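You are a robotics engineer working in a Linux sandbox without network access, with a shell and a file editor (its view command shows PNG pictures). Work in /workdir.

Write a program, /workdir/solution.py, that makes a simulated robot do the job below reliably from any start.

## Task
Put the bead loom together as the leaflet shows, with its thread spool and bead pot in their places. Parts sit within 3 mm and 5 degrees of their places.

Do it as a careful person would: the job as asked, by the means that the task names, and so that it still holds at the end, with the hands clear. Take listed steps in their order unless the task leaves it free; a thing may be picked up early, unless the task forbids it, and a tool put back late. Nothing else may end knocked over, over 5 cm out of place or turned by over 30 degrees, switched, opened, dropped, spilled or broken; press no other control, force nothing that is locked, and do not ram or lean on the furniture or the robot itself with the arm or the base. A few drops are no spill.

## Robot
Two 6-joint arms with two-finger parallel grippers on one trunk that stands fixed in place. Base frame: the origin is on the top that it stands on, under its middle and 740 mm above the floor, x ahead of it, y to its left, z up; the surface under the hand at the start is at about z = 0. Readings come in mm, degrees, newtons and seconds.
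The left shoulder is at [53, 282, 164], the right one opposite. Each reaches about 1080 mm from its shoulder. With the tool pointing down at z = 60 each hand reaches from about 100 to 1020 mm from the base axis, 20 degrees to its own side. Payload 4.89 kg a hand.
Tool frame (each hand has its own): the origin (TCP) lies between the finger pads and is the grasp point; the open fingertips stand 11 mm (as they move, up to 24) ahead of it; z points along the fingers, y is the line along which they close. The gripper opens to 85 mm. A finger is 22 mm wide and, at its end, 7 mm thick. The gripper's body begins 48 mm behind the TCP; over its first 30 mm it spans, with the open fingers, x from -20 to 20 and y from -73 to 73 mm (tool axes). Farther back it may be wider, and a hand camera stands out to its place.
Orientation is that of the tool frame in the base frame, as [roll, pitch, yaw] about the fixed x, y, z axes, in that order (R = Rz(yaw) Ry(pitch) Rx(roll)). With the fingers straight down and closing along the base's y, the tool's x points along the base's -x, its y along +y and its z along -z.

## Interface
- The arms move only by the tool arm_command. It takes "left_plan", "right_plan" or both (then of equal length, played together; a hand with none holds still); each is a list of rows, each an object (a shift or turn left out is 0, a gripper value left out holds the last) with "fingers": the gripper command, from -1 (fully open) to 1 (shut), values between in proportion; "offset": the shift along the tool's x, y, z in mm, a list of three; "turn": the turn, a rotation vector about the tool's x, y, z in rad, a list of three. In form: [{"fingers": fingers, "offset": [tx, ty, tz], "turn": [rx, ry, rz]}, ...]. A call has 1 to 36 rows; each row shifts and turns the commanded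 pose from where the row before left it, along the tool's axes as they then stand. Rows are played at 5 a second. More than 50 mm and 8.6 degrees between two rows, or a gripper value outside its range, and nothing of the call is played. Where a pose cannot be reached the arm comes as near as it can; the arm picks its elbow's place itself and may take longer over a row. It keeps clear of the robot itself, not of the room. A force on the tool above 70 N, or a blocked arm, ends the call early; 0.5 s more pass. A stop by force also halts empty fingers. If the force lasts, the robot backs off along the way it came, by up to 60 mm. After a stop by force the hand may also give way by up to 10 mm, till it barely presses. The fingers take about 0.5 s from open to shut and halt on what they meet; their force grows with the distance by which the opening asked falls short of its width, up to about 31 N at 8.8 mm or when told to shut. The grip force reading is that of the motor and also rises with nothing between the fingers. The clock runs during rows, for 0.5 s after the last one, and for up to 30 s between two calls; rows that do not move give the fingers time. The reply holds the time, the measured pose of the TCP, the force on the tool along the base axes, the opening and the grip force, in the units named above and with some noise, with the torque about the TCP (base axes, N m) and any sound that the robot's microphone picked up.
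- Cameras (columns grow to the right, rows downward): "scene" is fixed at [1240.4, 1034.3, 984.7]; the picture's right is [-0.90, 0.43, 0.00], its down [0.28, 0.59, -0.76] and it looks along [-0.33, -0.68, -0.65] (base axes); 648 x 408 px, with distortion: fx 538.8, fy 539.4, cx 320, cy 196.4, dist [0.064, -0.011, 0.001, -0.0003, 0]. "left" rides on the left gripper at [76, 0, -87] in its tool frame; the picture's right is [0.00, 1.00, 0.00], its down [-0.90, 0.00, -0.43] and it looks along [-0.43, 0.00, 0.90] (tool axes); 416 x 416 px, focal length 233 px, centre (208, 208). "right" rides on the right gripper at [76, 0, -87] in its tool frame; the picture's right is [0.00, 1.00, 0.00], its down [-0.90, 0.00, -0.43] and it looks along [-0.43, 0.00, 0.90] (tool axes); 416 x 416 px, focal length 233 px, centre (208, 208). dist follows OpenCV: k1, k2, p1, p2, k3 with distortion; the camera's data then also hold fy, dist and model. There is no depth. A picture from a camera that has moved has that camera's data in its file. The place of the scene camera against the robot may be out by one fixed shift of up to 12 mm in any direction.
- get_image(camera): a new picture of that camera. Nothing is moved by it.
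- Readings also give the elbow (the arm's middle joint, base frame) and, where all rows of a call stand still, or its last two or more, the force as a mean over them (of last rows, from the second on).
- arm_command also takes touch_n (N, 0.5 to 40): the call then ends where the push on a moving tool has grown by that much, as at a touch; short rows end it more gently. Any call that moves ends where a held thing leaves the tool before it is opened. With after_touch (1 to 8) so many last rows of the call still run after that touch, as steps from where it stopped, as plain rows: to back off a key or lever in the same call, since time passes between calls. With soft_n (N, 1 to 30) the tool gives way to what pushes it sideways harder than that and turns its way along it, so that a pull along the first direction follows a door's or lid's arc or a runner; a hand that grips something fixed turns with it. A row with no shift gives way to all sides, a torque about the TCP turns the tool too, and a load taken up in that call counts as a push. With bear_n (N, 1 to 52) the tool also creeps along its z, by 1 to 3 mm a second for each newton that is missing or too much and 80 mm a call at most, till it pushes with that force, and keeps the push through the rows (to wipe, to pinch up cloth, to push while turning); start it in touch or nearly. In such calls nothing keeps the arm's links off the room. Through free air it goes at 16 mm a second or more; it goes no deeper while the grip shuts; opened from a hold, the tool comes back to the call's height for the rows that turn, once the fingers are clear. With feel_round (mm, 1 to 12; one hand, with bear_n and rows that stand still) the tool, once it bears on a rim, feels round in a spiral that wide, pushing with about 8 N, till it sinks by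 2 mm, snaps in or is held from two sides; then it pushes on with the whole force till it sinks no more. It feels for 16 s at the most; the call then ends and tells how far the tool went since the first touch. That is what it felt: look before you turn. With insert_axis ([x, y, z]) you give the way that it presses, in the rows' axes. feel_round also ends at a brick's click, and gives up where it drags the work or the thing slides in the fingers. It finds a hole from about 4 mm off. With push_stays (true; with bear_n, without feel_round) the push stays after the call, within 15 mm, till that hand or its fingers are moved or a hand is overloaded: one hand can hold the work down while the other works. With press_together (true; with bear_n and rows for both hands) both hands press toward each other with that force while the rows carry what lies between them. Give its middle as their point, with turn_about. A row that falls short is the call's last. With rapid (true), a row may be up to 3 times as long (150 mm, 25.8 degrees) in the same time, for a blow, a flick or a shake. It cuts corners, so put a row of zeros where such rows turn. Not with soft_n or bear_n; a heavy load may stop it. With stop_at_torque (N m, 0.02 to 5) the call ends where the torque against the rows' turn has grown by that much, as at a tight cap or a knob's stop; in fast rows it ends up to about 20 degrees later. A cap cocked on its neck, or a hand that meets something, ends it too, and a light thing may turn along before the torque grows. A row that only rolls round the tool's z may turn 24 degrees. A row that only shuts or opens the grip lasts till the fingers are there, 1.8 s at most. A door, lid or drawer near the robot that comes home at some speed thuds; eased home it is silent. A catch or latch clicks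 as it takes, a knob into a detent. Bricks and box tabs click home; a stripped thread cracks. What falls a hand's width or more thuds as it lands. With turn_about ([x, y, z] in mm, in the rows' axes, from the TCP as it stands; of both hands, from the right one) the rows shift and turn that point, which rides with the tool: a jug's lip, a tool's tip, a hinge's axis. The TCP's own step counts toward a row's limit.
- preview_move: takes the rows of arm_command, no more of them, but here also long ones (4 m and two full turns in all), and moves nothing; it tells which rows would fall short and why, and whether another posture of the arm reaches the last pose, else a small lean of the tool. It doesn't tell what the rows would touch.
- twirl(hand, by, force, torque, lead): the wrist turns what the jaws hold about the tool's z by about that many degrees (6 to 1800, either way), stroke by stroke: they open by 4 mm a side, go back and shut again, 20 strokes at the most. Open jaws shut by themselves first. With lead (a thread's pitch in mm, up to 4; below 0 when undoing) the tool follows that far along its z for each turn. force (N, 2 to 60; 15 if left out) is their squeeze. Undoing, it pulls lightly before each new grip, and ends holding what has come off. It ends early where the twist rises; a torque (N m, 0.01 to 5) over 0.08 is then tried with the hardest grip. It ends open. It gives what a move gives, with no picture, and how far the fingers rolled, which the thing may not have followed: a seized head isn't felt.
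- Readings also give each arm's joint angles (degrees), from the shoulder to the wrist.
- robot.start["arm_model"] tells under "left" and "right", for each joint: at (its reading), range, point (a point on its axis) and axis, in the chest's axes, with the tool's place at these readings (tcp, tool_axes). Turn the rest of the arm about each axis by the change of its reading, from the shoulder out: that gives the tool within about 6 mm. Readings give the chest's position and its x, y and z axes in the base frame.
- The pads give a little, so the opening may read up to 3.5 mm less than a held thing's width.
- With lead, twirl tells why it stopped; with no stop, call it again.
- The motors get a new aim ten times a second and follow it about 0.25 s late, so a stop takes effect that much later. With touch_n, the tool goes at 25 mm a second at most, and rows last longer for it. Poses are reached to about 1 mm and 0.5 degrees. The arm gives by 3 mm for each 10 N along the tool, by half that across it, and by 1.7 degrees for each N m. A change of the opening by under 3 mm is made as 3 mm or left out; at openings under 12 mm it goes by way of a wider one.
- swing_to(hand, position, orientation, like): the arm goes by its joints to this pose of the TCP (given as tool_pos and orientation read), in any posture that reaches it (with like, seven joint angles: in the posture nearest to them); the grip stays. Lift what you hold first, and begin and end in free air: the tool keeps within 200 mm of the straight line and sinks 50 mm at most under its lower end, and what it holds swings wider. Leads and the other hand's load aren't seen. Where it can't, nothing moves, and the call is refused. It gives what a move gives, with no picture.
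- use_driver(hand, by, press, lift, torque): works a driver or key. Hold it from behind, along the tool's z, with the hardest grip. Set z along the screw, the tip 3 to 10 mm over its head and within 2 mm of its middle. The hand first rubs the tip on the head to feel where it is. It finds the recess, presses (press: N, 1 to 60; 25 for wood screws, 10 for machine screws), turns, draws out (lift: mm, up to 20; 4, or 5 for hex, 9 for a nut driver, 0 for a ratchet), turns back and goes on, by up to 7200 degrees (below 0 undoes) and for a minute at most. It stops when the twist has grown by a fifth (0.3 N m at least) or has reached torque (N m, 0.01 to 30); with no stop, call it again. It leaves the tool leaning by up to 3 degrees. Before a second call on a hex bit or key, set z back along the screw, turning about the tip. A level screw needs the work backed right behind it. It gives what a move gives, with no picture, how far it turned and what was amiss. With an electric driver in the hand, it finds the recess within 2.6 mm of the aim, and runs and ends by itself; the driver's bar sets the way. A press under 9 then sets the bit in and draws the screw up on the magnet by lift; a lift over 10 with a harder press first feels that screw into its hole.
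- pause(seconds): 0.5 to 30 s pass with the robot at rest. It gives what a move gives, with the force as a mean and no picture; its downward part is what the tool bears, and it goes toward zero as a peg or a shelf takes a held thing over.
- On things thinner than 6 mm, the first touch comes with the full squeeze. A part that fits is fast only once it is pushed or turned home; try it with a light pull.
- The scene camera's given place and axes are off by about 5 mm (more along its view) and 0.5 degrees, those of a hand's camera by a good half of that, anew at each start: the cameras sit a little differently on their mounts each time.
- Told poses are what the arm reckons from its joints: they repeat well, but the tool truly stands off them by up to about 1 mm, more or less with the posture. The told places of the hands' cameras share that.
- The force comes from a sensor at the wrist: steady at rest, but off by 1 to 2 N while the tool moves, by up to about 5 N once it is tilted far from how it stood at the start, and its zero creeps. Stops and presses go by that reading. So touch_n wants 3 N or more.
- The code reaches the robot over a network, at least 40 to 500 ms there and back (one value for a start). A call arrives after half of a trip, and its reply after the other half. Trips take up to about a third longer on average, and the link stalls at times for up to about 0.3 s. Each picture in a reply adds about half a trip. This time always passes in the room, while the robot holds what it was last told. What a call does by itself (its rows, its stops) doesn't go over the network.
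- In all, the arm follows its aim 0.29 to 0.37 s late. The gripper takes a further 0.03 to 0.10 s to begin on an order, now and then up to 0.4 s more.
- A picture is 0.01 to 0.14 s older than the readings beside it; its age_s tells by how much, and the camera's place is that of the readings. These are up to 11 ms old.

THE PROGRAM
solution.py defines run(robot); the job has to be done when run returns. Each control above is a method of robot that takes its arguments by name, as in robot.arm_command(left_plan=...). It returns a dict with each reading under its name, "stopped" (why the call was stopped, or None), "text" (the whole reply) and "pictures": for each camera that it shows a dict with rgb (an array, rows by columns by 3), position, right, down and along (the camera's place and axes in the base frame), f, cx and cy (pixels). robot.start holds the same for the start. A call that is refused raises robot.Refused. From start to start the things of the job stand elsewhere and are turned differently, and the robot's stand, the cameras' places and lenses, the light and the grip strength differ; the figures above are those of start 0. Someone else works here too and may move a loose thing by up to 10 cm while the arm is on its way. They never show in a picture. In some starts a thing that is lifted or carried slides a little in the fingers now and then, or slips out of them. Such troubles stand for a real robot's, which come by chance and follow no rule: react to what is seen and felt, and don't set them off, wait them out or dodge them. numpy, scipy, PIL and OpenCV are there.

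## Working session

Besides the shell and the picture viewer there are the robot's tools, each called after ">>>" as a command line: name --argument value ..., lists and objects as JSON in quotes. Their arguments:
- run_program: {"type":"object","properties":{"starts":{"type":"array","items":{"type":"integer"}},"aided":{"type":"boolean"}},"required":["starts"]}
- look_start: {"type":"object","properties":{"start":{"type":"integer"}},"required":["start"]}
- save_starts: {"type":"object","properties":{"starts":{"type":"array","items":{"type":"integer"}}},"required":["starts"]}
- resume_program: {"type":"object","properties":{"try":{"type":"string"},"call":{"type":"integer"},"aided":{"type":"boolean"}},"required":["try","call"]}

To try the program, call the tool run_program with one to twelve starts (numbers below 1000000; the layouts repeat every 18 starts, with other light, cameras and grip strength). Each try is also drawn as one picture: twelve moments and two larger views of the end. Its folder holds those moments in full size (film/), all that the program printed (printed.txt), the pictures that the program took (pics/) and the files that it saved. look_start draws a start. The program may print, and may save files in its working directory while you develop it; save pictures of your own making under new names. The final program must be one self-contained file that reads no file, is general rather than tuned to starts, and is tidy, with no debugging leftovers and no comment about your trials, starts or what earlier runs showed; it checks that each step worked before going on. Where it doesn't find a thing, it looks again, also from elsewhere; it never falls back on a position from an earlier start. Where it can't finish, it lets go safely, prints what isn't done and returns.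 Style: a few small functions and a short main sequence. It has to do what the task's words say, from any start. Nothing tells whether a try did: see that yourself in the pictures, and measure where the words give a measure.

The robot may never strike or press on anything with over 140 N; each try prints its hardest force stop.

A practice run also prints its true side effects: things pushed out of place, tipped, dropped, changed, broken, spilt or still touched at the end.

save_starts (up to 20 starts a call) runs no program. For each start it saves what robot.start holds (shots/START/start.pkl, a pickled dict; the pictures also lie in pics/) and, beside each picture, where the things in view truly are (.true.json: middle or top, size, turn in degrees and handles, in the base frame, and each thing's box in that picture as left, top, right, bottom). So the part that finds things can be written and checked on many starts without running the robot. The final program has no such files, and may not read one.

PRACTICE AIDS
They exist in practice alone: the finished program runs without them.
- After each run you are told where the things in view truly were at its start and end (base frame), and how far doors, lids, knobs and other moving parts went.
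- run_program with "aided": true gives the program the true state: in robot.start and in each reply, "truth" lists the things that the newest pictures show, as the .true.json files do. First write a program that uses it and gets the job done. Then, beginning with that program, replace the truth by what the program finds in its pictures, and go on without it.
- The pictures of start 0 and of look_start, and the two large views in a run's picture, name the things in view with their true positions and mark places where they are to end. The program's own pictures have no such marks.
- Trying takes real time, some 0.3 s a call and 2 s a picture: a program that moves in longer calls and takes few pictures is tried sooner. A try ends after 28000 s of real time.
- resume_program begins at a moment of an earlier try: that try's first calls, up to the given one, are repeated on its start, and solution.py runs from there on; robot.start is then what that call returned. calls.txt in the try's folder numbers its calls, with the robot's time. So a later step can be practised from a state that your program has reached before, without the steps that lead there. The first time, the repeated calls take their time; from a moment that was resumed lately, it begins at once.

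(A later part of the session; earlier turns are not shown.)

```bash
cd /workdir && sed -n 1,420p solution.py
```

```text
"""Puts the bead loom together: side plates, then spool and bead pot, then rollers and warp bars.

Things are found by fitting their known shapes to the pictures. Every grip is chosen so that the
arm clears the room both where it takes a part and where it sets it down.
Lengths are in mm, angles in degrees, poses are 4 x 4 matrices in the robot's base frame.
"""
from contextlib import suppress
from dataclasses import dataclass, field, replace
from functools import cached_property, lru_cache
from itertools import islice, product
from operator import itemgetter

import cv2
import numpy as np
from scipy import ndimage, sparse
from scipy.sparse.csgraph import dijkstra
from scipy.spatial.transform import Rotation


# ---------------------------------------------------------------- poses

UP = np.array([0.0, 0.0, 1.0])


def shift(x=0.0, y=0.0, z=0.0):
    pose = np.eye(4)
    pose[:3, 3] = x, y, z
    return pose


def turn(axes, *angles):
    """A turn about the fixed axes named, in that order."""
    pose = np.eye(4)
    pose[:3, :3] = Rotation.from_euler(axes, angles, degrees=True).as_matrix()
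    return pose


def inverse(pose):
    return np.linalg.inv(pose)


def carry(pose, points):
    """Points given in the frame of a pose (or of many poses), in the frame around it."""
    return points @ np.swapaxes(pose[..., :3, :3], -1, -2) + pose[..., None, :3, 3]


def unit(vectors):
    return vectors / np.maximum(np.linalg.norm(vectors, axis=-1, keepdims=True), 1e-9)


def dot(a, b):
    return (a * b).sum(-1)


def radial(angle):
    """Level unit vectors at these angles (rad)."""
    return np.stack([np.cos(angle), np.sin(angle), np.zeros_like(angle)], -1)


def step_pose(steps):
    """The pose for each step: a shift and a rotation vector (rad), six numbers in all."""
    poses = np.tile(np.eye(4), steps.shape[:-1] + (1, 1))
    turns = Rotation.from_rotvec(steps[..., 3:].reshape(-1, 3)).as_matrix()
    poses[..., :3, :3] = turns.reshape(steps.shape[:-1] + (3, 3))
    poses[..., :3, 3] = steps[..., :3]
    return poses


def step_between(start, end):
    """The shift and rotation vector (rad) that lead from one pose to another, in the first one's axes."""
    relative = inverse(start) @ end
    return np.r_[relative[:3, 3], Rotation.from_matrix(relative[:3, :3]).as_rotvec()]


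def moved(pose, by):
    """A pose shifted along the base axes."""
    return shift(*by) @ pose


def grounded(pose):
    """A pose stood upright on the table."""
    return shift(*pose[:2, 3]) @ turn("z", np.degrees(np.arctan2(pose[1, 0], pose[0, 0])))


# ---------------------------------------------------------------- shapes

BOX_CORNERS = np.array(list(product((-1, 1), repeat=3)))
DRUM_CORNERS = np.vstack([radial(np.arange(16) * np.pi / 8) + side * UP for side in (-1, 1)])


@dataclass
class Solid:
    """A box, or a cylinder about its own z, of one colour."""
    colour: str
    pose: np.ndarray
    half: np.ndarray
    round: bool = False

    def distance(self, points):
        """How far points lie outside it; below zero inside."""
        away = np.abs((points - self.pose[:3, 3]) @ self.pose[:3, :3])
        if self.round:
            away = np.stack([np.hypot(away[:, 0], away[:, 1]), away[:, 2]], 1)
        away = away - self.half[-away.shape[1]:]
        return np.linalg.norm(np.maximum(away, 0), axis=1) + np.minimum(away.max(1), 0)

    def hit(self, eye, rays):
        """How far each ray runs to it (inf if it misses), and along which axis the face it meets lies."""
        eye, rays = (eye - self.pose[:3, 3]) @ self.pose[:3, :3], rays @ self.pose[:3, :3] + 1e-9
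        middle, spread = -eye / rays, self.half / np.abs(rays)
        if self.round:
            flat = (rays[:, :2] ** 2).sum(1)
            nearest = -(rays[:, :2] @ eye[:2]) / flat
            square = nearest ** 2 - (eye[:2] @ eye[:2] - self.half[0] ** 2) / flat
            middle[:, :2] = nearest[:, None]
            spread[:, :2] = np.where(square > 0, np.sqrt(np.abs(square)), -1)[:, None]
        enter, leave = (middle - spread).max(1), (middle + spread).min(1)
        return np.where((enter < leave) & (enter > 0), enter, np.inf), (middle - spread).argmax(1)

    def edges(self, eye, spacing):
        """Points on its edges and on its outline as seen from eye, and the edge's direction at each."""
        points, directions, lines = [], [], []
        if self.round:
            radius = self.half[0]
            count = int(np.clip(2 * np.pi * radius / spacing, 12, 60))
            rim = radial(np.linspace(0, 2 * np.pi, count, endpoint=False))
            points += [radius * rim + side * self.half * UP for side in (-1, 1)]
            directions += [np.cross(UP, rim)] * 2
            x, y, _ = (eye - self.pose[:3, 3]) @ self.pose[:3, :3]
            grazing = np.arccos(min(1, radius / np.hypot(x, y)))
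            lines = [(radius * radial(np.arctan2(y, x) + side * grazing), 2) for side in (-1, 1)]
        else:
            for axis, a, b in product(range(3), (-1, 1), (-1, 1)):
                lines.append((np.roll([0, a, b], axis) * self.half, axis))
        for middle, axis in lines:
            count = int(np.clip(2 * self.half[axis] / spacing, 1, 40))
            along = np.eye(3)[axis]
            points.append(middle + np.outer((2 * np.arange(count) + 1) / count - 1, along * self.half))
            directions.append(np.tile(along, (count, 1)))
        return carry(self.pose, np.vstack(points)), np.vstack(directions) @ self.pose[:3, :3].T

    def corners(self):
        """Points whose hull is its shape."""
        return carry(self.pose, (DRUM_CORNERS if self.round else BOX_CORNERS) * self.half)

    def balls(self):
        """Balls that fill it: their centres, with the radius as a fourth column."""
        radius = self.half.min()
        ticks = [np.linspace(-free, free, int(np.ceil(free / radius - 0.1)) + 1) for free in self.half - radius]
        centres = carry(self.pose, np.stack(np.meshgrid(*ticks), -1).reshape(-1, 3))
        return np.c_[centres, np.full(len(centres), radius)]

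    def at(self, pose, grown=0.0):
        return Solid(self.colour, pose @ self.pose, self.half + grown, self.round)


def box(colour, xs, ys, zs):
    ends = np.sort(np.array([xs, ys, zs], float), axis=1)
    return Solid(colour, shift(*ends.mean(1)), np.diff(ends)[:, 0] / 2)


def drum(colour, diameter, zs, x=0.0):
    return Solid(colour, shift(x, 0, np.mean(zs)), np.array([diameter, diameter, np.ptp(zs)]) / 2, True)


def slab(colour, xs, start, end, thickness):
    """A box that slants from one point to another, each given by its y and z."""
    (y0, z0), (y1, z1) = start, end
    pose = shift(np.mean(xs), (y0 + y1) / 2, (z0 + z1) / 2) @ turn("x", np.degrees(np.arctan2(z1 - z0, y1 - y0)))
    return Solid(colour, pose, np.array([np.ptp(xs), np.hypot(y1 - y0, z1 - z0), thickness]) / 2)


def corners_of(solids):
    return np.vstack([solid.corners() for solid in solids])


def balls_of(solids):
    return np.vstack([solid.balls() for solid in solids])


def bounding_box(solids):
    points = corners_of(solids)
    return box("", *np.stack([points.min(0), points.max(0)], 1))


def cast(solids, eye, points):
    """For the line of sight through each point: how far it runs, the solid it meets and which face."""
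    rays = unit(points - eye)
    runs, faces = np.array([solid.hit(eye, rays) for solid in solids]).transpose(1, 0, 2)
    first, each = runs.argmin(0), np.arange(len(rays))
    return runs[first, each], np.where(np.isfinite(runs.min(0)), first, -1), faces[first, each]


# ---------------------------------------------------------------- the kit

BASE_TOP, SLOT_X, SLOT_Y, SLOT_FLOOR = 20.0, 112.0, 42.0, 8.0
PEG_X, PEG_TOP, WELL_X, WELL_FLOOR = -36.0, 52.0, 36.0, 12.0
RACK_X, RACK_FLOOR = (-69, -23, 23, 69), 5.0
LOW_NOTCH, HIGH_NOTCH = (-14.0, 44.0), (16.5, 71.5)      # middle and floor, from a plate's foot


def rod(body, diameter, axle, cap, cap_diameter):
    ends = [solid for side in (-1, 1) for solid in (drum("brass", axle, (side * 34.6, side * 50)),
                                                    drum(cap, cap_diameter, (side * 50, side * 58.4)))]
    return [drum(body, diameter, (-34.6, 34.6))] + ends


def comb(*teeth):
    return [box("teal", (left, right), (-6, 6), (0, top)) for left, right, top in teeth]


def cradle(x, width):
    """The two forks on which the rest takes a rod."""
    spans = [(-width / 2, width / 2, 18), (-width / 2 - 4.5, -width / 2, 24), (width / 2, width / 2 + 4.5, 24)]
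    return [box("walnut", (x + left, x + right), (y - 3.5, y + 3.5), (6, top))
            for left, right, top in spans for y in (-42, 42)]


SHAPES = {
    "base": [box("wood", (-155, 155), (-64, 64), (0, BASE_TOP)), drum("brass", 5, (BASE_TOP, PEG_TOP), PEG_X),
             drum("well", 41.7, (BASE_TOP - 1, BASE_TOP + 0.01), WELL_X)]
            + [box("slot", (x - 30.4, x + 30.4), (y - 6.4, y + 6.4), (BASE_TOP - 1, BASE_TOP + 0.01))
               for x in (-SLOT_X, SLOT_X) for y in (-SLOT_Y, SLOT_Y)],
    "plate": comb((-30, -18.7, 55), (-18.7, -9.2, 44), (-9.2, 4, 55),
                  (4, 12.8, 82), (12.8, 20.4, 71.5), (20.4, 30, 82)),
    "roller": rod("wood", 22, 8, "red", 23),
    "bar": rod("steel", 12, 6, "brass", 10),
    "spool": [drum("purple", 31.5, (3, 35)), drum("white", 32, (0, 3)), drum("white", 32, (35, 38))],
    "pot": [drum("orange", 40, (27, 35)), drum("glass", 38, (0, 27))],
    "stand": [box("walnut", (-92, 92), (-42, 42), (0, 15))],
    "rest": [box("walnut", (-94, 94), (-50, 50), (0, 6))]
            + cradle(-69.5, 9.5) + cradle(-18, 9.5) + cradle(30, 7.5) + cradle(72, 7.5),
    "leaflet": [slab("card", (-210, 210), (-96.5, 0), (55, 265), 3), box("card", (-210, 210), (-96.5, 96.5), (0, 3))]
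               + [slab("unknown", (x - 2, x + 2), (70, -9), (-10, 160), 40) for x in (-126, 126)],
}
BOUNDS = {kind: bounding_box(solids) for kind, solids in SHAPES.items()}
RODS = ("roller", "bar")
STOCK = {"base": 1, "leaflet": 2, "rest": 1, "stand": 1, "plate": 4, "spool": 1, "pot": 1, "roller": 2, "bar": 2}


@dataclass(eq=False)
class Thing:
    kind: str
    pose: np.ndarray
    parts: list = field(default_factory=list)      # things that are sought together with it, posed in its frame

    def solids(self):
        solids = SHAPES[self.kind] + [solid for part in self.parts for solid in part.solids()]
        return [solid.at(self.pose) for solid in solids]

    @property
    def middle(self):
        return (self.pose @ BOUNDS[self.kind].pose)[:3, 3]


def mismatch(kind, pose, other):
    """How many mm and degrees lie between two poses of a thing, leaving aside turns that don't show."""
    away = np.linalg.norm(Thing(kind, pose).middle - Thing(kind, other).middle)
    cosines = np.diag(pose[:3, :3].T @ other[:3, :3])
    cosine = {"pot": cosines[2], "stand": abs(cosines[0])}.get(kind, (cosines.sum() - 1) / 2)
    if kind in RODS + ("spool",):
        cosine = abs(cosines[2])
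    return away, np.degrees(np.arccos(np.clip(cosine, -1, 1)))


def nudged(kind, poses, steps):
    """Poses of a thing after steps along and about the base axes, taken at its middle."""
    middles = poses @ BOUNDS[kind].pose[:, 3]
    motions = step_pose(steps)
    motions[..., :3, 3] += middles[..., :3] - (motions[..., :3, :3] @ middles[..., :3, None])[..., 0]
    return motions @ poses


def resting(kind, *attitudes):
    """Poses of a thing that lies on the table, turned in these ways."""
    return np.array([shift(0, 0, -corners_of(Thing(kind, pose).solids())[:, 2].min()) @ pose for pose in attitudes])


ATTITUDES = {kind: np.eye(4)[None] for kind in SHAPES} | {
    "plate": resting("plate", np.eye(4), turn("x", 90), turn("x", -90), turn("y", 90), turn("y", -90)),
    "roller": resting("roller", turn("x", 90)), "bar": resting("bar", turn("x", 90)),
    "spool": resting("spool", np.eye(4), turn("x", 90)),
    "pot": resting("pot", np.eye(4), turn("x", 90), turn("x", 180))}


def slot_pose(end, side):
    """A plate's place in the base's frame: tall side towards the middle."""
    return shift(end * SLOT_X, side * SLOT_Y, SLOT_FLOOR) @ turn("z", 90 + 90 * end)


def notch_pose(end, notch, axle):
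    """A rod's place in the base's frame: across the two plates at one end."""
    return shift(end * (SLOT_X - notch[0]), 0, SLOT_FLOOR + notch[1] + axle / 2) @ turn("x", 90)


PLACES = {      # in the leaflet's order
    "plate": [slot_pose(end, side) for end in (-1, 1) for side in (-1, 1)],
    "spool": [shift(PEG_X, 0, BASE_TOP)],
    "pot": [shift(WELL_X, 0, WELL_FLOOR)],
    "roller": [notch_pose(end, LOW_NOTCH, 8) for end in (-1, 1)],
    "bar": [notch_pose(end, HIGH_NOTCH, 6) for end in (-1, 1)],
}
RACK = [shift(x, 0, RACK_FLOOR) @ turn("z", angle) for angle in (90, -90) for x in RACK_X]
SEATS = {"base": PLACES, "stand": {"plate": RACK}}


def seats_in(holder, kind):
    return [holder.pose @ place for place in SEATS.get(holder.kind, {}).get(kind, [])]


def sits_at(part, seat):
    """Whether a part is in a seat. One that has not dropped in lies at least 7 mm off."""
    away, turned = mismatch(part.kind, part.pose, seat)
    return away < 4.5 and turned < 6


def free_seats(kind, holders, things):
    """The seats for this kind of part in the holders that none of the things takes up."""
    return [seat for holder in holders for seat in seats_in(holder, kind)
            if all(mismatch(kind, thing.pose, seat)[0] > 4.5 for thing in things if thing.kind == kind)]


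def seat_of(part, things):
    """The thing that a part sits in and its seat there, or None twice."""
    seats = ((holder, seat) for holder in things for seat in seats_in(holder, part.kind))
    return next(((holder, seat) for holder, seat in seats if sits_at(part, seat)), (None, None))


def distances(points, things, far):
    """How far points lie from the table and from these things; what is farther than far is not told apart."""
    flat = points.reshape(-1, 3)
    found = flat[:, 2].copy()
    for thing in things:
        bounds = BOUNDS[thing.kind].at(thing.pose)
        across = bounds.pose[:3, 1]
        close = np.flatnonzero(np.abs(flat @ across - bounds.pose[:3, 3] @ across) < bounds.half[1] + far)
        close = close[bounds.distance(flat[close]) < np.minimum(found[close], far)]
        for solid in thing.solids() if len(close) else ():
            found[close] = np.minimum(found[close], solid.distance(flat[close]))
    return found.reshape(points.shape[:-1])


def laid_down(kind, pose, things):
    """The pose in which a rod comes to rest on what lies under it."""
    stations = np.concatenate([solid.pose[2, 3] + np.linspace(-1, 1, 15) * solid.half[2] for solid in SHAPES[kind]])
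    radii = np.repeat([solid.half[0] for solid in SHAPES[kind]], 15)
    axis, depths, slopes = pose[:3, 2], np.arange(0, 120, 0.25), np.linspace(-0.4, 0.4, 161)
    plumb_lines = pose[:3, 3] + stations[:, None, None] * axis - depths[:, None] * UP
    gaps = depths[(distances(plumb_lines, things, 1) < 0).argmax(1)] - radii
    drops = (gaps - np.outer(slopes, stations)).min(1)
    return nudged(kind, pose, np.r_[-drops.max() * UP, slopes[drops.argmax()] * np.cross(UP, axis)])


# ---------------------------------------------------------------- the arms

SIDES = {"left": np.array([1.0, -1.0, 1.0]), "right": np.ones(3)}     # the left arm mirrors the right
SHOULDER = np.array([60.0, -420.0, 164.0])
UPPER_ARM, FOREARM, SIDE_STEP, WRIST, HAND = 425.0, 392.0, 134.0, 100.0, 242.0
JOINT_LOW = np.array([-165, -90, 14, -60, 15, -168])
JOINT_HIGH = np.array([165, 107, 158, 267, 165, 168])
DOWN = turn("y", 180)
PARKED = (400, -560, 450, 0, 0)


def hover(side, x, y, z, yaw, lean):
    """The pose of a hand that points down; the numbers are those of the right hand."""
    mirror = SIDES[side][1]
    return shift(x, mirror * y, z) @ turn("z", mirror * yaw) @ turn("y", lean) @ DOWN


def joints_for(side, tools, slack=0.0):
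    """The six joint angles for each tool pose, elbow up; NaN where a pose is out of reach."""
    x, z, place = (tools[..., :3, column] * SIDES[side] for column in (0, 2, 3))
    centre = place - SHOULDER - HAND * z
    with np.errstate(invalid="ignore"):
        swing = (np.arctan2(centre[..., 1], centre[..., 0])
                 - np.arcsin(SIDE_STEP / np.hypot(centre[..., 0], centre[..., 1])))
        along, across = radial(swing), radial(swing + np.pi / 2)
        link = unit(np.cross(z, across))
        out, high = dot(centre - WRIST * link, along), (centre - WRIST * link)[..., 2]
        elbow = np.arccos((out ** 2 + high ** 2 - UPPER_ARM ** 2 - FOREARM ** 2) / (2 * UPPER_ARM * FOREARM))
        lift = np.arctan2(out, high) - np.arctan2(FOREARM * np.sin(elbow), UPPER_ARM + FOREARM * np.cos(elbow))
        bend = lift + elbow + np.arctan2(link[..., 2], dot(link, along))
        roll = np.arctan2(dot(np.cross(x, link), z), -dot(link, x))
        joints = np.degrees(np.stack([swing, lift, elbow, bend, np.arccos(dot(z, across)), roll], -1))
    allowed = ((joints >= JOINT_LOW - slack) & (joints <= JOINT_HIGH + slack)).all(-1, keepdims=True)
    return np.where(allowed, joints, np.nan)


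def arm_at(side, joints):
    """The tool poses for these joint angles, and the corners of the arm from shoulder to gripper."""
    swing, lift, elbow, bend, lean, roll = np.moveaxis(np.radians(joints), -1, 0)[..., None]
    along, across = radial(swing[..., 0]), radial(swing[..., 0] + np.pi / 2)
    upper = UPPER_ARM * (np.sin(lift) * along + np.cos(lift) * UP)
    lower = upper + FOREARM * (np.sin(lift + elbow) * along + np.cos(lift + elbow) * UP)
    link = np.cos(bend - lift - elbow) * along + np.sin(bend - lift - elbow) * UP
    z = np.cos(lean) * across - np.sin(lean) * np.cross(link, across)
    x = -np.cos(roll) * link - np.sin(roll) * np.cross(z, link)
    wrist = lower + SIDE_STEP * across
    centre = wrist + WRIST * link
    corners = np.stack([138 * across, upper + 138 * across, upper, lower - 15 * across, wrist + 10 * across,
                        wrist - 20 * link, centre, centre - 20 * z, centre + 110 * z], -2)
    x, z, place = x * SIDES[side], z * SIDES[side], (centre + HAND * z + SHOULDER) * SIDES[side]
    tools = np.tile(np.eye(4), x.shape[:-1] + (1, 1))
    tools[..., :3, :] = np.stack([x, np.cross(z, x), z, place], -1)
    return tools, (corners + SHOULDER) * SIDES[side]


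def tip_ahead(gap):
    """How far the fingertips stand ahead of the TCP at this opening."""
    return np.sqrt(57.5 ** 2 - (gap / 2 - 5.7) ** 2) - 33.0


def finger_solids(gap):
    """Pads and links of both fingers in the tool's frame."""
    y, z = gap / 2, tip_ahead(gap)
    crank = (np.interp(gap, (0, 45, 85), (55, 63, 64)), np.interp(gap, (0, 45, 85), (-62, -73, -85)))
    finger = [box("unknown", (-11, 11), (y, y + 7), (z - 38, z)),
              box("unknown", (-7, 7), (y + 7, y + 13), (z - 38, z - 6)),
              slab("unknown", (-13.5, 13.5), (y + 3, z - 42), (y + 31, z - 53), 12),
```

```bash
cd /workdir && cp solution.py /tmp/final_028.py && rm -rf /tmp/src_028 && cp -r src /tmp/src_028 && sed -n 420,850p solution.py
```

```text
              slab("unknown", (-13.5, 13.5), (y + 3, z - 42), (y + 31, z - 53), 12),
              slab("unknown", (-19, 19), (11, -80), (y + 9, z - 40), 12),
              slab("unknown", (-17.5, 17.5), (y + 23, z - 48), (crank[0] + 3, crank[1] - 3), 12)]
    return finger + [solid.at(turn("z", 180)) for solid in finger]


PALM = [box("unknown", (-15, 15), (-22, 22), (-70, -48)), box("unknown", (-20, 20), (-43, 43), (-102, -66)),
        drum("unknown", 76, (-160, -102))]
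CAMERA_HOUSINGS = [box("unknown", (62, 94), (-22, 22), (-115, -81)), box("unknown", (-57, -30), (-18, 18), (-120, -81))]


# ---------------------------------------------------------------- pictures

COLOURS = {      # red, green and blue, then how far hue and brightness may stray (as logarithms)
    "table": ((160, 160, 160), 0.035, 0.75), "card": ((172, 164, 155), 0.035, 0.9),
    "white": ((215, 207, 199), 0.08, 0.3), "steel": ((100, 100, 100), 0.06, 0.85),
    "wood": ((186, 144, 99), 0.1, 0.45), "well": ((167, 129, 90), 0.1, 0.5),
    "slot": ((104, 77, 51), 0.14, 0.55), "walnut": ((88, 64, 47), 0.13, 0.65),
    "teal": ((34, 92, 92), 0.45, 0.9), "red": ((145, 53, 50), 0.4, 0.8),
    "brass": ((150, 124, 72), 0.31, 0.9), "orange": ((222, 126, 64), 0.28, 0.55),
    "purple": ((70, 42, 90), 0.4, 0.8), "glass": ((98, 60, 47), 0.24, 0.6),
    "floor": ((140, 113, 91), 0.11, 0.9), "unknown": ((160, 160, 160), 1e-3, 1e-3)}
OPPONENT = np.array([[1, -1, 0], [0.5, 0.5, -1], [0.12, 0.12, 0.12]], np.float32)
GAMMA = 2.2


def hues_of(rgb):
    """Two numbers that shade leaves unchanged, and the brightness."""
    return np.log(np.float32(rgb) + 8) @ np.float32([[1, 0, 1 / 3], [-1, 1, 1 / 3], [0, -1, 1 / 3]])


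COLOUR_INDEX = {name: index for index, name in enumerate(COLOURS)}
COLOUR_HUES = hues_of([rgb for rgb, _, _ in COLOURS.values()])
COLOUR_SPANS = np.float32([(hue, hue, brightness) for _, hue, brightness in COLOURS.values()])


def likeness(hues, index):
    """From 0 to 1: how well the hues fit the colour, or the colours, with this index."""
    off = (hues - COLOUR_HUES[index]) / COLOUR_SPANS[index]
    return 1 / (1 + np.einsum("...i,...i", off, off) ** 2)


def commonest_grey(views):
    """The colour that most of the pale parts of these views have, which is the table's."""
    rgb = np.vstack([cv2.resize(view.rgb, (80, 80), interpolation=cv2.INTER_AREA).reshape(-1, 3) for view in views])
    rgb = rgb[(rgb.min(1) > 70) & (rgb.max(1) < 252)]
    hues = hues_of(rgb)[:, :2]
    alike = np.abs(hues[::150, None] - hues).max(2) < 0.015
    return np.median(rgb[alike[alike.sum(1).argmax()]], axis=0)


class Camera:
    """What has been learnt about a hand's camera: how it sits on its mount and how it renders the table."""

    def __init__(self):
        self.mount, self.grey = np.eye(4), None


class View:
    """A picture, with the place that it was taken from and the parts of the gripper that it shows."""

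    def __init__(self, picture, camera, gripper):
        self.camera, self.gripper = camera, gripper
        self.given = shift(*picture["position"])
        axes = np.stack([picture["right"], picture["down"], picture["along"]], 1)
        self.given[:3, :3] = Rotation.from_matrix(axes).as_matrix()
        self.nudge = np.eye(4)
        focus = picture["f"]
        self.lens = np.array([[focus, 0, picture["cx"] - 0.5], [0, focus, picture["cy"] - 0.5], [0, 0, 1]])
        self.rgb = picture["rgb"]
        self.size = np.array(self.rgb.shape[1::-1])

    @cached_property
    def hues(self):
        rgb = self.rgb * (160 / self.camera.grey)
        rgb = np.where(self.rgb.min(2, keepdims=True) > 242, rgb.mean(2, keepdims=True), rgb)      # glare has no hue
        return hues_of(cv2.GaussianBlur(rgb, (0, 0), 0.7))

    @cached_property
    def bare(self):
        """From 0 to 1: how much each pixel looks like the table, which is grey and even."""
        brightness = self.hues[..., 2]
        variance = cv2.blur(brightness ** 2, (5, 5)) - cv2.blur(brightness, (5, 5)) ** 2
        return self.likeness("table") / (1 + (variance / 0.07 ** 2) ** 2) * (self.rgb.max(2) < 248)

    @cached_property
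    def tones(self):
        """The picture in linear light, where blur shifts no edge; a fourth layer sets card off from the table."""
        linear = np.float32(self.rgb / self.camera.grey) ** GAMMA
        return np.dstack([linear @ OPPONENT.T, 0.3 * np.float32(self.likeness("card"))])

    @property
    def pose(self):
        return self.given @ self.camera.mount @ self.nudge

    @property
    def eye(self):
        return self.pose[:3, 3]

    def project(self, points):
        local = carry(inverse(self.pose), points)
        return (local @ self.lens[:2].T / np.maximum(local[..., 2:], 1e-3)).clip(-3e3, 3e3)

    def shows(self, pixels, margin=2):
        return ((pixels > margin) & (pixels < self.size - 1 - margin)).all(-1)

    def ground(self):
        """Where each pixel's line of sight meets the table's plane."""
        pixels = np.stack(np.meshgrid(*map(np.arange, self.size), [1]), -1)[:, :, 0]
        rays = np.float32(pixels) @ np.float32(self.pose[:3, :3] @ inverse(self.lens)).T
        return self.eye - rays * self.eye[2] / np.minimum(rays[..., 2:], -1e-3)

    def likeness(self, colour):
        return likeness(self.hues, COLOUR_INDEX[colour])

    def unexplained(self, things):
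        """Which pixels show neither the gripper nor one of these things."""
        expected = np.full(self.size[::-1], COLOUR_INDEX["unknown"], np.uint8)
        covered = np.zeros_like(expected)
        solids = [solid for thing in things for solid in thing.solids()]
        for solid in sorted(solids, key=lambda solid: solid.corners()[:, 2].max()) + self.gripper:
            corners = solid.corners()
            if carry(inverse(self.pose), corners)[:, 2].min() > 5:
                outline = cv2.convexHull(np.int32(self.project(corners).round()))
                any_colour = solid.colour in ("card", "unknown")
                image, value = (covered, 1) if any_colour else (expected, COLOUR_INDEX[solid.colour])
                cv2.fillConvexPoly(image, outline, value)
                cv2.polylines(image, [outline], True, value, 3)
        return (likeness(self.hues, expected) < 0.3) & (covered == 0)


def sample(image, pixels):
    pixels = np.float32(pixels)
    return cv2.remap(image, pixels[..., 0], pixels[..., 1], cv2.INTER_CUBIC, borderMode=cv2.BORDER_REPLICATE)


# ---------------------------------------------------------------- fitting shapes by their edges

def leeway(shifts, turns, frame=np.eye(4)):
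    """How far a pose may be off, along and about a frame's axes: a matrix that turns six unit errors into a step."""
    return np.kron(np.eye(2), frame[:3, :3]) * np.r_[shifts, np.radians(turns)]


ON_TABLE = leeway((8, 8, 0), (0, 0, 5))
ARM_ERROR = leeway((0.5, 0.5, 0.5), (0.1, 0.1, 0.1))
MOUNT_ERROR = leeway((2.5, 2.5, 5), (0.3, 0.3, 0.3))


def in_seat(kind):
    """The leeway of a part that seems to be in a seat, where only a rod can be slanted."""
    return leeway((4, 4, 2), (4, 4, 4) if kind in RODS else (0, 0, 4))


def propped_up(kind):
    """The leeway of a part that lies on something. The pot's slant hardly shows, as its jar is clear."""
    return leeway((8, 8, 4), (0, 0, 5) if kind == "pot" else (4, 4, 5))


@dataclass
class Edges:
    """Points on a thing's edges that a view should show, and what should lie on their two sides."""
    points: np.ndarray       # in the thing's frame
    directions: np.ndarray
    contrast: np.ndarray     # the expected change of tone across the edge; zero where only the shading changes

    @property
    def trust(self):
        return np.where(self.contrast.any(1), 1, 0.4)


def in_line(thing, other, eye):
    """Whether two things may overlap as seen from eye."""
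    towards = np.array([each.middle - eye for each in (thing, other)])
    radii = np.array([np.linalg.norm(BOUNDS[each.kind].half) for each in (thing, other)])
    spans = np.arcsin(np.minimum(radii / np.linalg.norm(towards, axis=1), 1))
    return dot(*unit(towards)) > np.cos(spans.sum())


def visible_edges(thing, view, things):
    own, eye, focus = [solid for solid in thing.solids() if solid.colour != "glass"], view.eye, view.lens[0, 0]
    others = [other for other in things if other is not thing and in_line(thing, other, eye)]
    solids = own + [solid for other in others for solid in other.solids()] + view.gripper
    spacing = 3 * np.linalg.norm(thing.middle - eye) / focus
    points, directions = map(np.vstack, zip(*[solid.edges(eye, spacing) for solid in own if solid.colour != "unknown"]))
    side_on = np.linalg.norm(np.cross(directions, unit(points - eye)), axis=1) > 0.25
    keep = view.shows(view.project(points), 6) & side_on
    if keep.any():
        keep[keep] = cast(solids, eye, points[keep])[0] > np.linalg.norm(points[keep] - eye, axis=1) - 0.4
    if not keep.any():
        return None
    points, directions = points[keep], directions[keep]
    across = unit(np.cross(points - eye, directions)) * np.linalg.norm(points - eye, axis=1, keepdims=True) / focus
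    beside = points + np.array([-2.2, -0.6, 0.6, 2.2])[:, None, None] * across
    _, met, faces = (found.reshape(4, -1) for found in cast(solids, eye, beside.reshape(-1, 3)))
    colours = [solid.colour for solid in solids] + ["table"]
    names = np.array(colours)[met]
    tones = np.array([np.r_[OPPONENT @ COLOURS[name][0], 60 * (name == "card")] for name in colours])[met]
    clean = (names[0] == names[1]) & (names[2] == names[3]) & (names != "unknown").all(0)
    crease = (faces[0] == faces[1]) & (faces[1] != faces[2]) & (faces[2] == faces[3])
    keep = clean & ((names[1] != names[2]) | crease)
    contrast = tones[2] - tones[1]
    contrast[np.linalg.norm(contrast, axis=1) < 25] = 0
    if keep.any():
        return Edges(carry(inverse(thing.pose), points[keep]), directions[keep] @ thing.pose[:3, :3], contrast[keep])


def match_edges(edges, pose, view, reach):
    """Looks across each edge for its step in the picture.

    Gives the points, the way across in pixels per mm, how far off the step lies in pixels, and its weight.
    """
    points, directions = carry(pose, edges.points), edges.directions @ pose[:3, :3].T
    pixels = view.project(points)
    slopes = np.stack([view.project(points + 0.1 * axis) - pixels for axis in np.eye(3)], -1) / 0.1
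    along = unit(np.einsum("nij,nj->ni", slopes, directions))
    normal = along[:, ::-1] * [-1, 1]
    offsets = np.arange(-reach - 1, reach + 1.01, 0.5)
    lines = pixels[:, None] + offsets[:, None] * normal[:, None]
    profile = sum(sample(view.tones, lines + side * along[:, None]) for side in (-1, 0, 1)) / 3
    gain = 160 / GAMMA / np.clip(profile[..., 2].mean(1) / 0.36, 0.03, None) ** (1 - 1 / GAMMA)
    change, offsets = (profile[:, 2:] - profile[:, :-2]) * gain[:, None, None], offsets[1:-1]
    known = edges.contrast.any(1, keepdims=True)
    strength = np.where(known, dot(change, unit(edges.contrast)[:, None]), np.linalg.norm(change[..., :3], axis=2))
    before, here, after = strength[:, :-2], strength[:, 1:-1], strength[:, 2:]
    peaks = np.where((here >= before) & (here > after), np.maximum(here, 0), 0)
    best = np.arange(len(points)), (peaks * np.exp(-0.7 * (offsets[1:-1] / reach) ** 2)).argmax(1)
    bulge = np.maximum(2 * here[best] - before[best] - after[best], 1e-6)
    off = offsets[1:-1][best[1]] + np.clip(0.25 * (after[best] - before[best]) / bulge, -0.25, 0.25)
    weight = np.clip((peaks[best] - 2) / 8, 0, 1) * edges.trust * view.shows(pixels)
    return points, np.einsum("nij,ni->nj", slopes, normal), off, weight


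def motion_terms(points, pull, frame):
    """How a small step of a frame, in its own axes, moves points along pull."""
    axes = frame[:3, :3]
    return np.hstack([pull @ axes, np.cross(points - frame[:3, 3], pull) @ axes])


def fit(leeways, views, things, calibrate=False):
    """Moves things, each within its leeway, till their edges lie on those in the views.

    Tells for each what share of its edges was found. With calibrate, the cameras' mounts are corrected too.
    """
    cameras = {view.camera: MOUNT_ERROR for view in views if calibrate}
    free = {**leeways, **{view: ARM_ERROR for view in views}, **cameras}
    columns = {key: slice(6 * index, 6 * index + 6) for index, key in enumerate(free)}
    total = np.zeros(6 * len(free))
    for view in views:
        view.nudge = np.eye(4)
    widest = max([5] + [BOUNDS[thing.kind].half.max() / 15 for thing in leeways])
    for stage, reach in enumerate(np.geomspace(widest, 2.5, 6).tolist() + [2.5] * 2):
        if stage in (0, 4):
            edges = {(thing, view): visible_edges(thing, view, things) for thing in leeways for view in views}
        normal, right = np.eye(len(total)), -total
        tally = {thing: np.array([0.0, 4.0]) for thing in leeways}
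        for (thing, view), seen in edges.items():
            if seen is None:
                continue
            points, pull, off, weight = match_edges(seen, thing.pose, view, reach)
            tally[thing] += weight @ (np.abs(off) < 1.3), seen.trust.sum()
            terms = np.zeros((len(points), len(total)))
            terms[:, columns[thing]] = motion_terms(points, pull, shift(*thing.middle)) @ free[thing]
            for key in (view, view.camera) if calibrate else (view,):
                terms[:, columns[key]] = -motion_terms(points, pull, view.pose) @ free[key]
            weight = weight / (1 + (off / (0.3 * reach)) ** 2)
            normal += terms.T * weight @ terms
            right += terms.T * weight @ off
        change = np.linalg.solve(normal, right)
        total += change
        for thing in leeways:
            thing.pose = nudged(thing.kind, thing.pose, free[thing] @ change[columns[thing]])
        for view in views:
            view.nudge = view.nudge @ step_pose(ARM_ERROR @ change[columns[view]])
        for camera in cameras:
            camera.mount = camera.mount @ step_pose(MOUNT_ERROR @ change[columns[camera]])
    return {thing: found / expected for thing, (found, expected) in tally.items()}


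# ---------------------------------------------------------------- the table

CELL = 5.0
CELLS = np.stack(np.meshgrid(np.arange(140, 1200, CELL), np.arange(-900, 900, CELL), [0.0], indexing="ij"), -1)[:, :, 0]
TABLE_WIDTH = 1210.0
KIT_BEYOND = 380.0       # the kit lies on the far part of the table


def colour_map(colours, views, things):
    """For each cell of the table's plane, the share of views that show one of the colours there; NaN if unseen."""
    votes, counts = np.zeros((2,) + CELLS.shape[:2])
    for view in views:
        pixels = view.project(CELLS)
        x, y = np.int32(pixels.round().clip(0, view.size - 1)).transpose(2, 0, 1)
        shown = view.shows(pixels) & view.unexplained(things)[y, x]
        votes += shown & (np.max([view.likeness(colour) for colour in colours], 0)[y, x] > 0.4)
        counts += shown
    return votes / np.where(counts > 0, counts, np.nan)


def table_top(views):
    """Which cells lie on the table: the palest stretch of its width, out to where that ends."""
    paleness = np.nan_to_num(colour_map(["table", "card"], views, []) - 0.5)
    sums = ndimage.uniform_filter1d(paleness, int(TABLE_WIDTH / CELL), axis=1, mode="constant").cumsum(0)
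    far, middle, _ = CELLS.reshape(-1, 3)[sums.argmax()]
    return (CELLS[..., 0] <= far + CELL) & (np.abs(CELLS[..., 1] - middle) < TABLE_WIDTH / 2)


def ground_clearance(things):
    """How far each cell lies from the nearest of these things, as seen from above."""
    cells = CELLS.reshape(-1, 3)
    away = [BOUNDS[thing.kind].at(thing.pose).distance(cells + thing.middle * UP) for thing in things]
    return np.min(away + [np.full(len(cells), np.inf)], 0).reshape(CELLS.shape[:2])


def open_ground(views, things, top):
    """Which cells hold nothing but these things: on the table, or beside it over the floor. Chinks don't count."""
    plain = np.where(top, ~(colour_map(["table"], views, things) < 0.4), colour_map(["floor"], views, things) > 0.4)
    clearance = ground_clearance(things)
    blots = ndimage.label(ndimage.binary_opening(~plain & (clearance > 15), np.ones((7, 7))))[0]
    free = ~np.isin(blots, blots[(blots > 0) & (clearance > 50)])      # blots that hug known things are their shadows
    return np.any([ndimage.binary_opening(free & area, np.ones((21, 21))) for area in (top, ~top)], 0)


def look_up(cells, points):
    """What a map of the cells holds at these points."""
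    index = np.int32(((points[..., :2] - CELLS[0, 0, :2]) / CELL).round().clip(0, np.array(cells.shape) - 1))
    return cells[index[..., 0], index[..., 1]]


# ---------------------------------------------------------------- finding things

HALO = 5.0
FOUND, LIKELY, CERTAIN = 0.6, 0.75, 0.9      # merits of a fit, which count the edges found and the colours met


def speckles(solids):
    """Points scattered over a shape, small pieces getting more than their share; their normals and colours."""
    chance = np.random.default_rng(0)
    shares = np.sqrt([(solid.colour != "unknown") * solid.half @ np.roll(solid.half, 1) for solid in solids])
    found = []
    for solid, count in zip(solids, np.int32(260 * shares / shares.sum())):
        points = carry(solid.pose, chance.uniform(-1, 1, (count, 3)) * solid.half)
        depths = solid.distance(points)
        normals = unit(np.stack([solid.distance(points + 1e-3 * axis) - depths for axis in np.eye(3)], 1))
        points -= depths[:, None] * normals
        bare = np.all([other.distance(points) > (-1 if other is solid else 0.005) for other in solids], 0)
        found.append(np.c_[points, normals, np.full(count, COLOUR_INDEX[solid.colour])][bare])
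    found = np.vstack(found)
    return found[:, :3], found[:, 3:6], np.int32(found[:, 6])


class Search:
    """Looks for a thing in views, by the colours that the other things don't explain and then by its edges."""

    def __init__(self, model, views, others, area=None):
        self.model, self.kind, self.views, self.others = model, model.kind, views, others
        self.chance, self.seats = np.random.default_rng(len(others)), free_seats(self.kind, others, others)
        self.size = BOUNDS[self.kind].half.max()
        self.scale = max(1, self.size / 50)
        self.points, self.normals, colours = speckles(replace(model, pose=np.eye(4)).solids())
        colours, self.layers = np.unique(colours, return_inverse=True)
        self.open, self.votes = [view.unexplained(others) for view in views], []
        for view in views:
            hits = np.stack([likeness(view.hues, index) for index in colours])
            hits *= area is None or look_up(area, view.ground())
            self.votes.append(np.float32(hits - self.scale * view.bare))

    def scores(self, poses):
        """High where the thing's colours lie on it and not beside it, below zero where it would cover bare table."""
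        points = np.vstack([self.points, self.points + HALO * self.normals])
        points = np.float32(np.c_[points, np.ones(len(points))].T)
        total, weights = 0, 0.1 * len(self.points)
        for view, is_open, votes in zip(self.views, self.open, self.votes):
            local = inverse(view.pose) @ poses
            projected = np.float32(view.lens @ local[:, :3]) @ points
            x, y, depth = projected.reshape(len(poses), 3, 2, -1).transpose(1, 2, 0, 3)
            x, y = (np.int32((value / np.maximum(depth, 1)).clip(0, limit - 1) + 0.5)
                    for value, limit in zip((x, y), view.size))
            shown = (x > 0) & (x < view.size[0] - 1) & (y > 0) & (y < view.size[1] - 1) & (depth > 1) & is_open[y, x]
            towards = unit(np.einsum("nij,ni->nj", local[:, :3, :3], -(local @ BOUNDS[self.kind].pose[:, 3])[:, :3]))
            weight = np.maximum(np.float32(towards) @ np.float32(self.normals.T), 0) * shown.all(0)
            on, beside = votes[self.layers, y, x]
            total, weights = total + dot(weight, on - 0.5 * np.maximum(beside, 0)), weights + weight.sum(1)
        return total / weights

    def guesses(self, count, propped):
        """Poses that put some point of the thing on some pixel of its colour: on the table, or propped up."""
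        poses, grounds = [np.zeros((0, 4, 4))], [view.ground() for view in self.views]
        for layer in set(self.layers):
            spots = [ground[is_open & (votes[layer] > 0.5)]
                     for ground, is_open, votes in zip(grounds, self.open, self.votes)]
            sights = np.vstack([np.c_[each, view.eye - each] for each, view in zip(spots, self.views)])
            share = int(count * np.mean(self.layers == layer)) if len(sights) else 0
            spots, rays = np.hsplit(self.chance.choice(sights, share), 2)
            batch = step_pose(np.outer(self.chance.uniform(0, 2 * np.pi, share), np.r_[0, 0, 0, UP]))
            batch = batch @ self.chance.choice(ATTITUDES[self.kind], share)
            if propped:
                tilts = self.chance.normal(size=(share, 2)) * self.chance.choice([0, 0.1, 0.5], (share, 1))
                tilts *= self.kind != "pot"
                heights = self.chance.choice([5, 5, 10, 20, 20, 35, 55, 80], share)
                batch = nudged(self.kind, batch, np.c_[np.outer(heights, UP), tilts, np.zeros(share)])
            points = carry(batch, self.chance.choice(self.points[self.layers == layer], share)[:, None])[:, 0]
            batch[:, :3, 3] += spots + rays * points[:, 2:] / rays[:, 2:] - points
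            poses.append(batch)
        return np.vstack(poses)

    def climb(self, poses, spread):
        """The best poses that random steps find near these, best first and without repeats."""
        for scale in np.geomspace(1.5, 0.15, 10):
            steps = scale * self.chance.normal(size=(len(poses), 28, 6))
            steps *= self.chance.random(steps.shape) < 0.6
            steps[:, 0] = 0
            trials = nudged(self.kind, poses[:, None], steps @ spread.T)
            scores = self.scores(trials.reshape(-1, 4, 4)).reshape(trials.shape[:2])
            poses, scores = trials[np.arange(len(poses)), scores.argmax(1)], scores.max(1)
        distinct = []
        for pose in poses[np.argsort(-scores)][:(scores > 0.5 * scores.max()).sum()]:
            if all(max(mismatch(self.kind, pose, other)) > max(12, self.size / 5) for other in distinct):
                distinct.append(pose)
        return distinct

    def fitted(self, pose, spread):
        """The merit of fitting the thing's edges from this pose, and the pose that comes of it."""
        trial = replace(self.model, pose=pose)
        share = fit({trial: spread}, self.views, self.others)[trial]
        return share + 0.5 * self.scores(trial.pose[None])[0], trial.pose

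    def is_seated(self, pose):
        return any(sits_at(Thing(self.kind, pose), seat) for seat in self.seats)

    def judged(self, pose, spread):
        """The same, with more merit for a pose in a free seat, and less for one that floats or sinks into things."""
```

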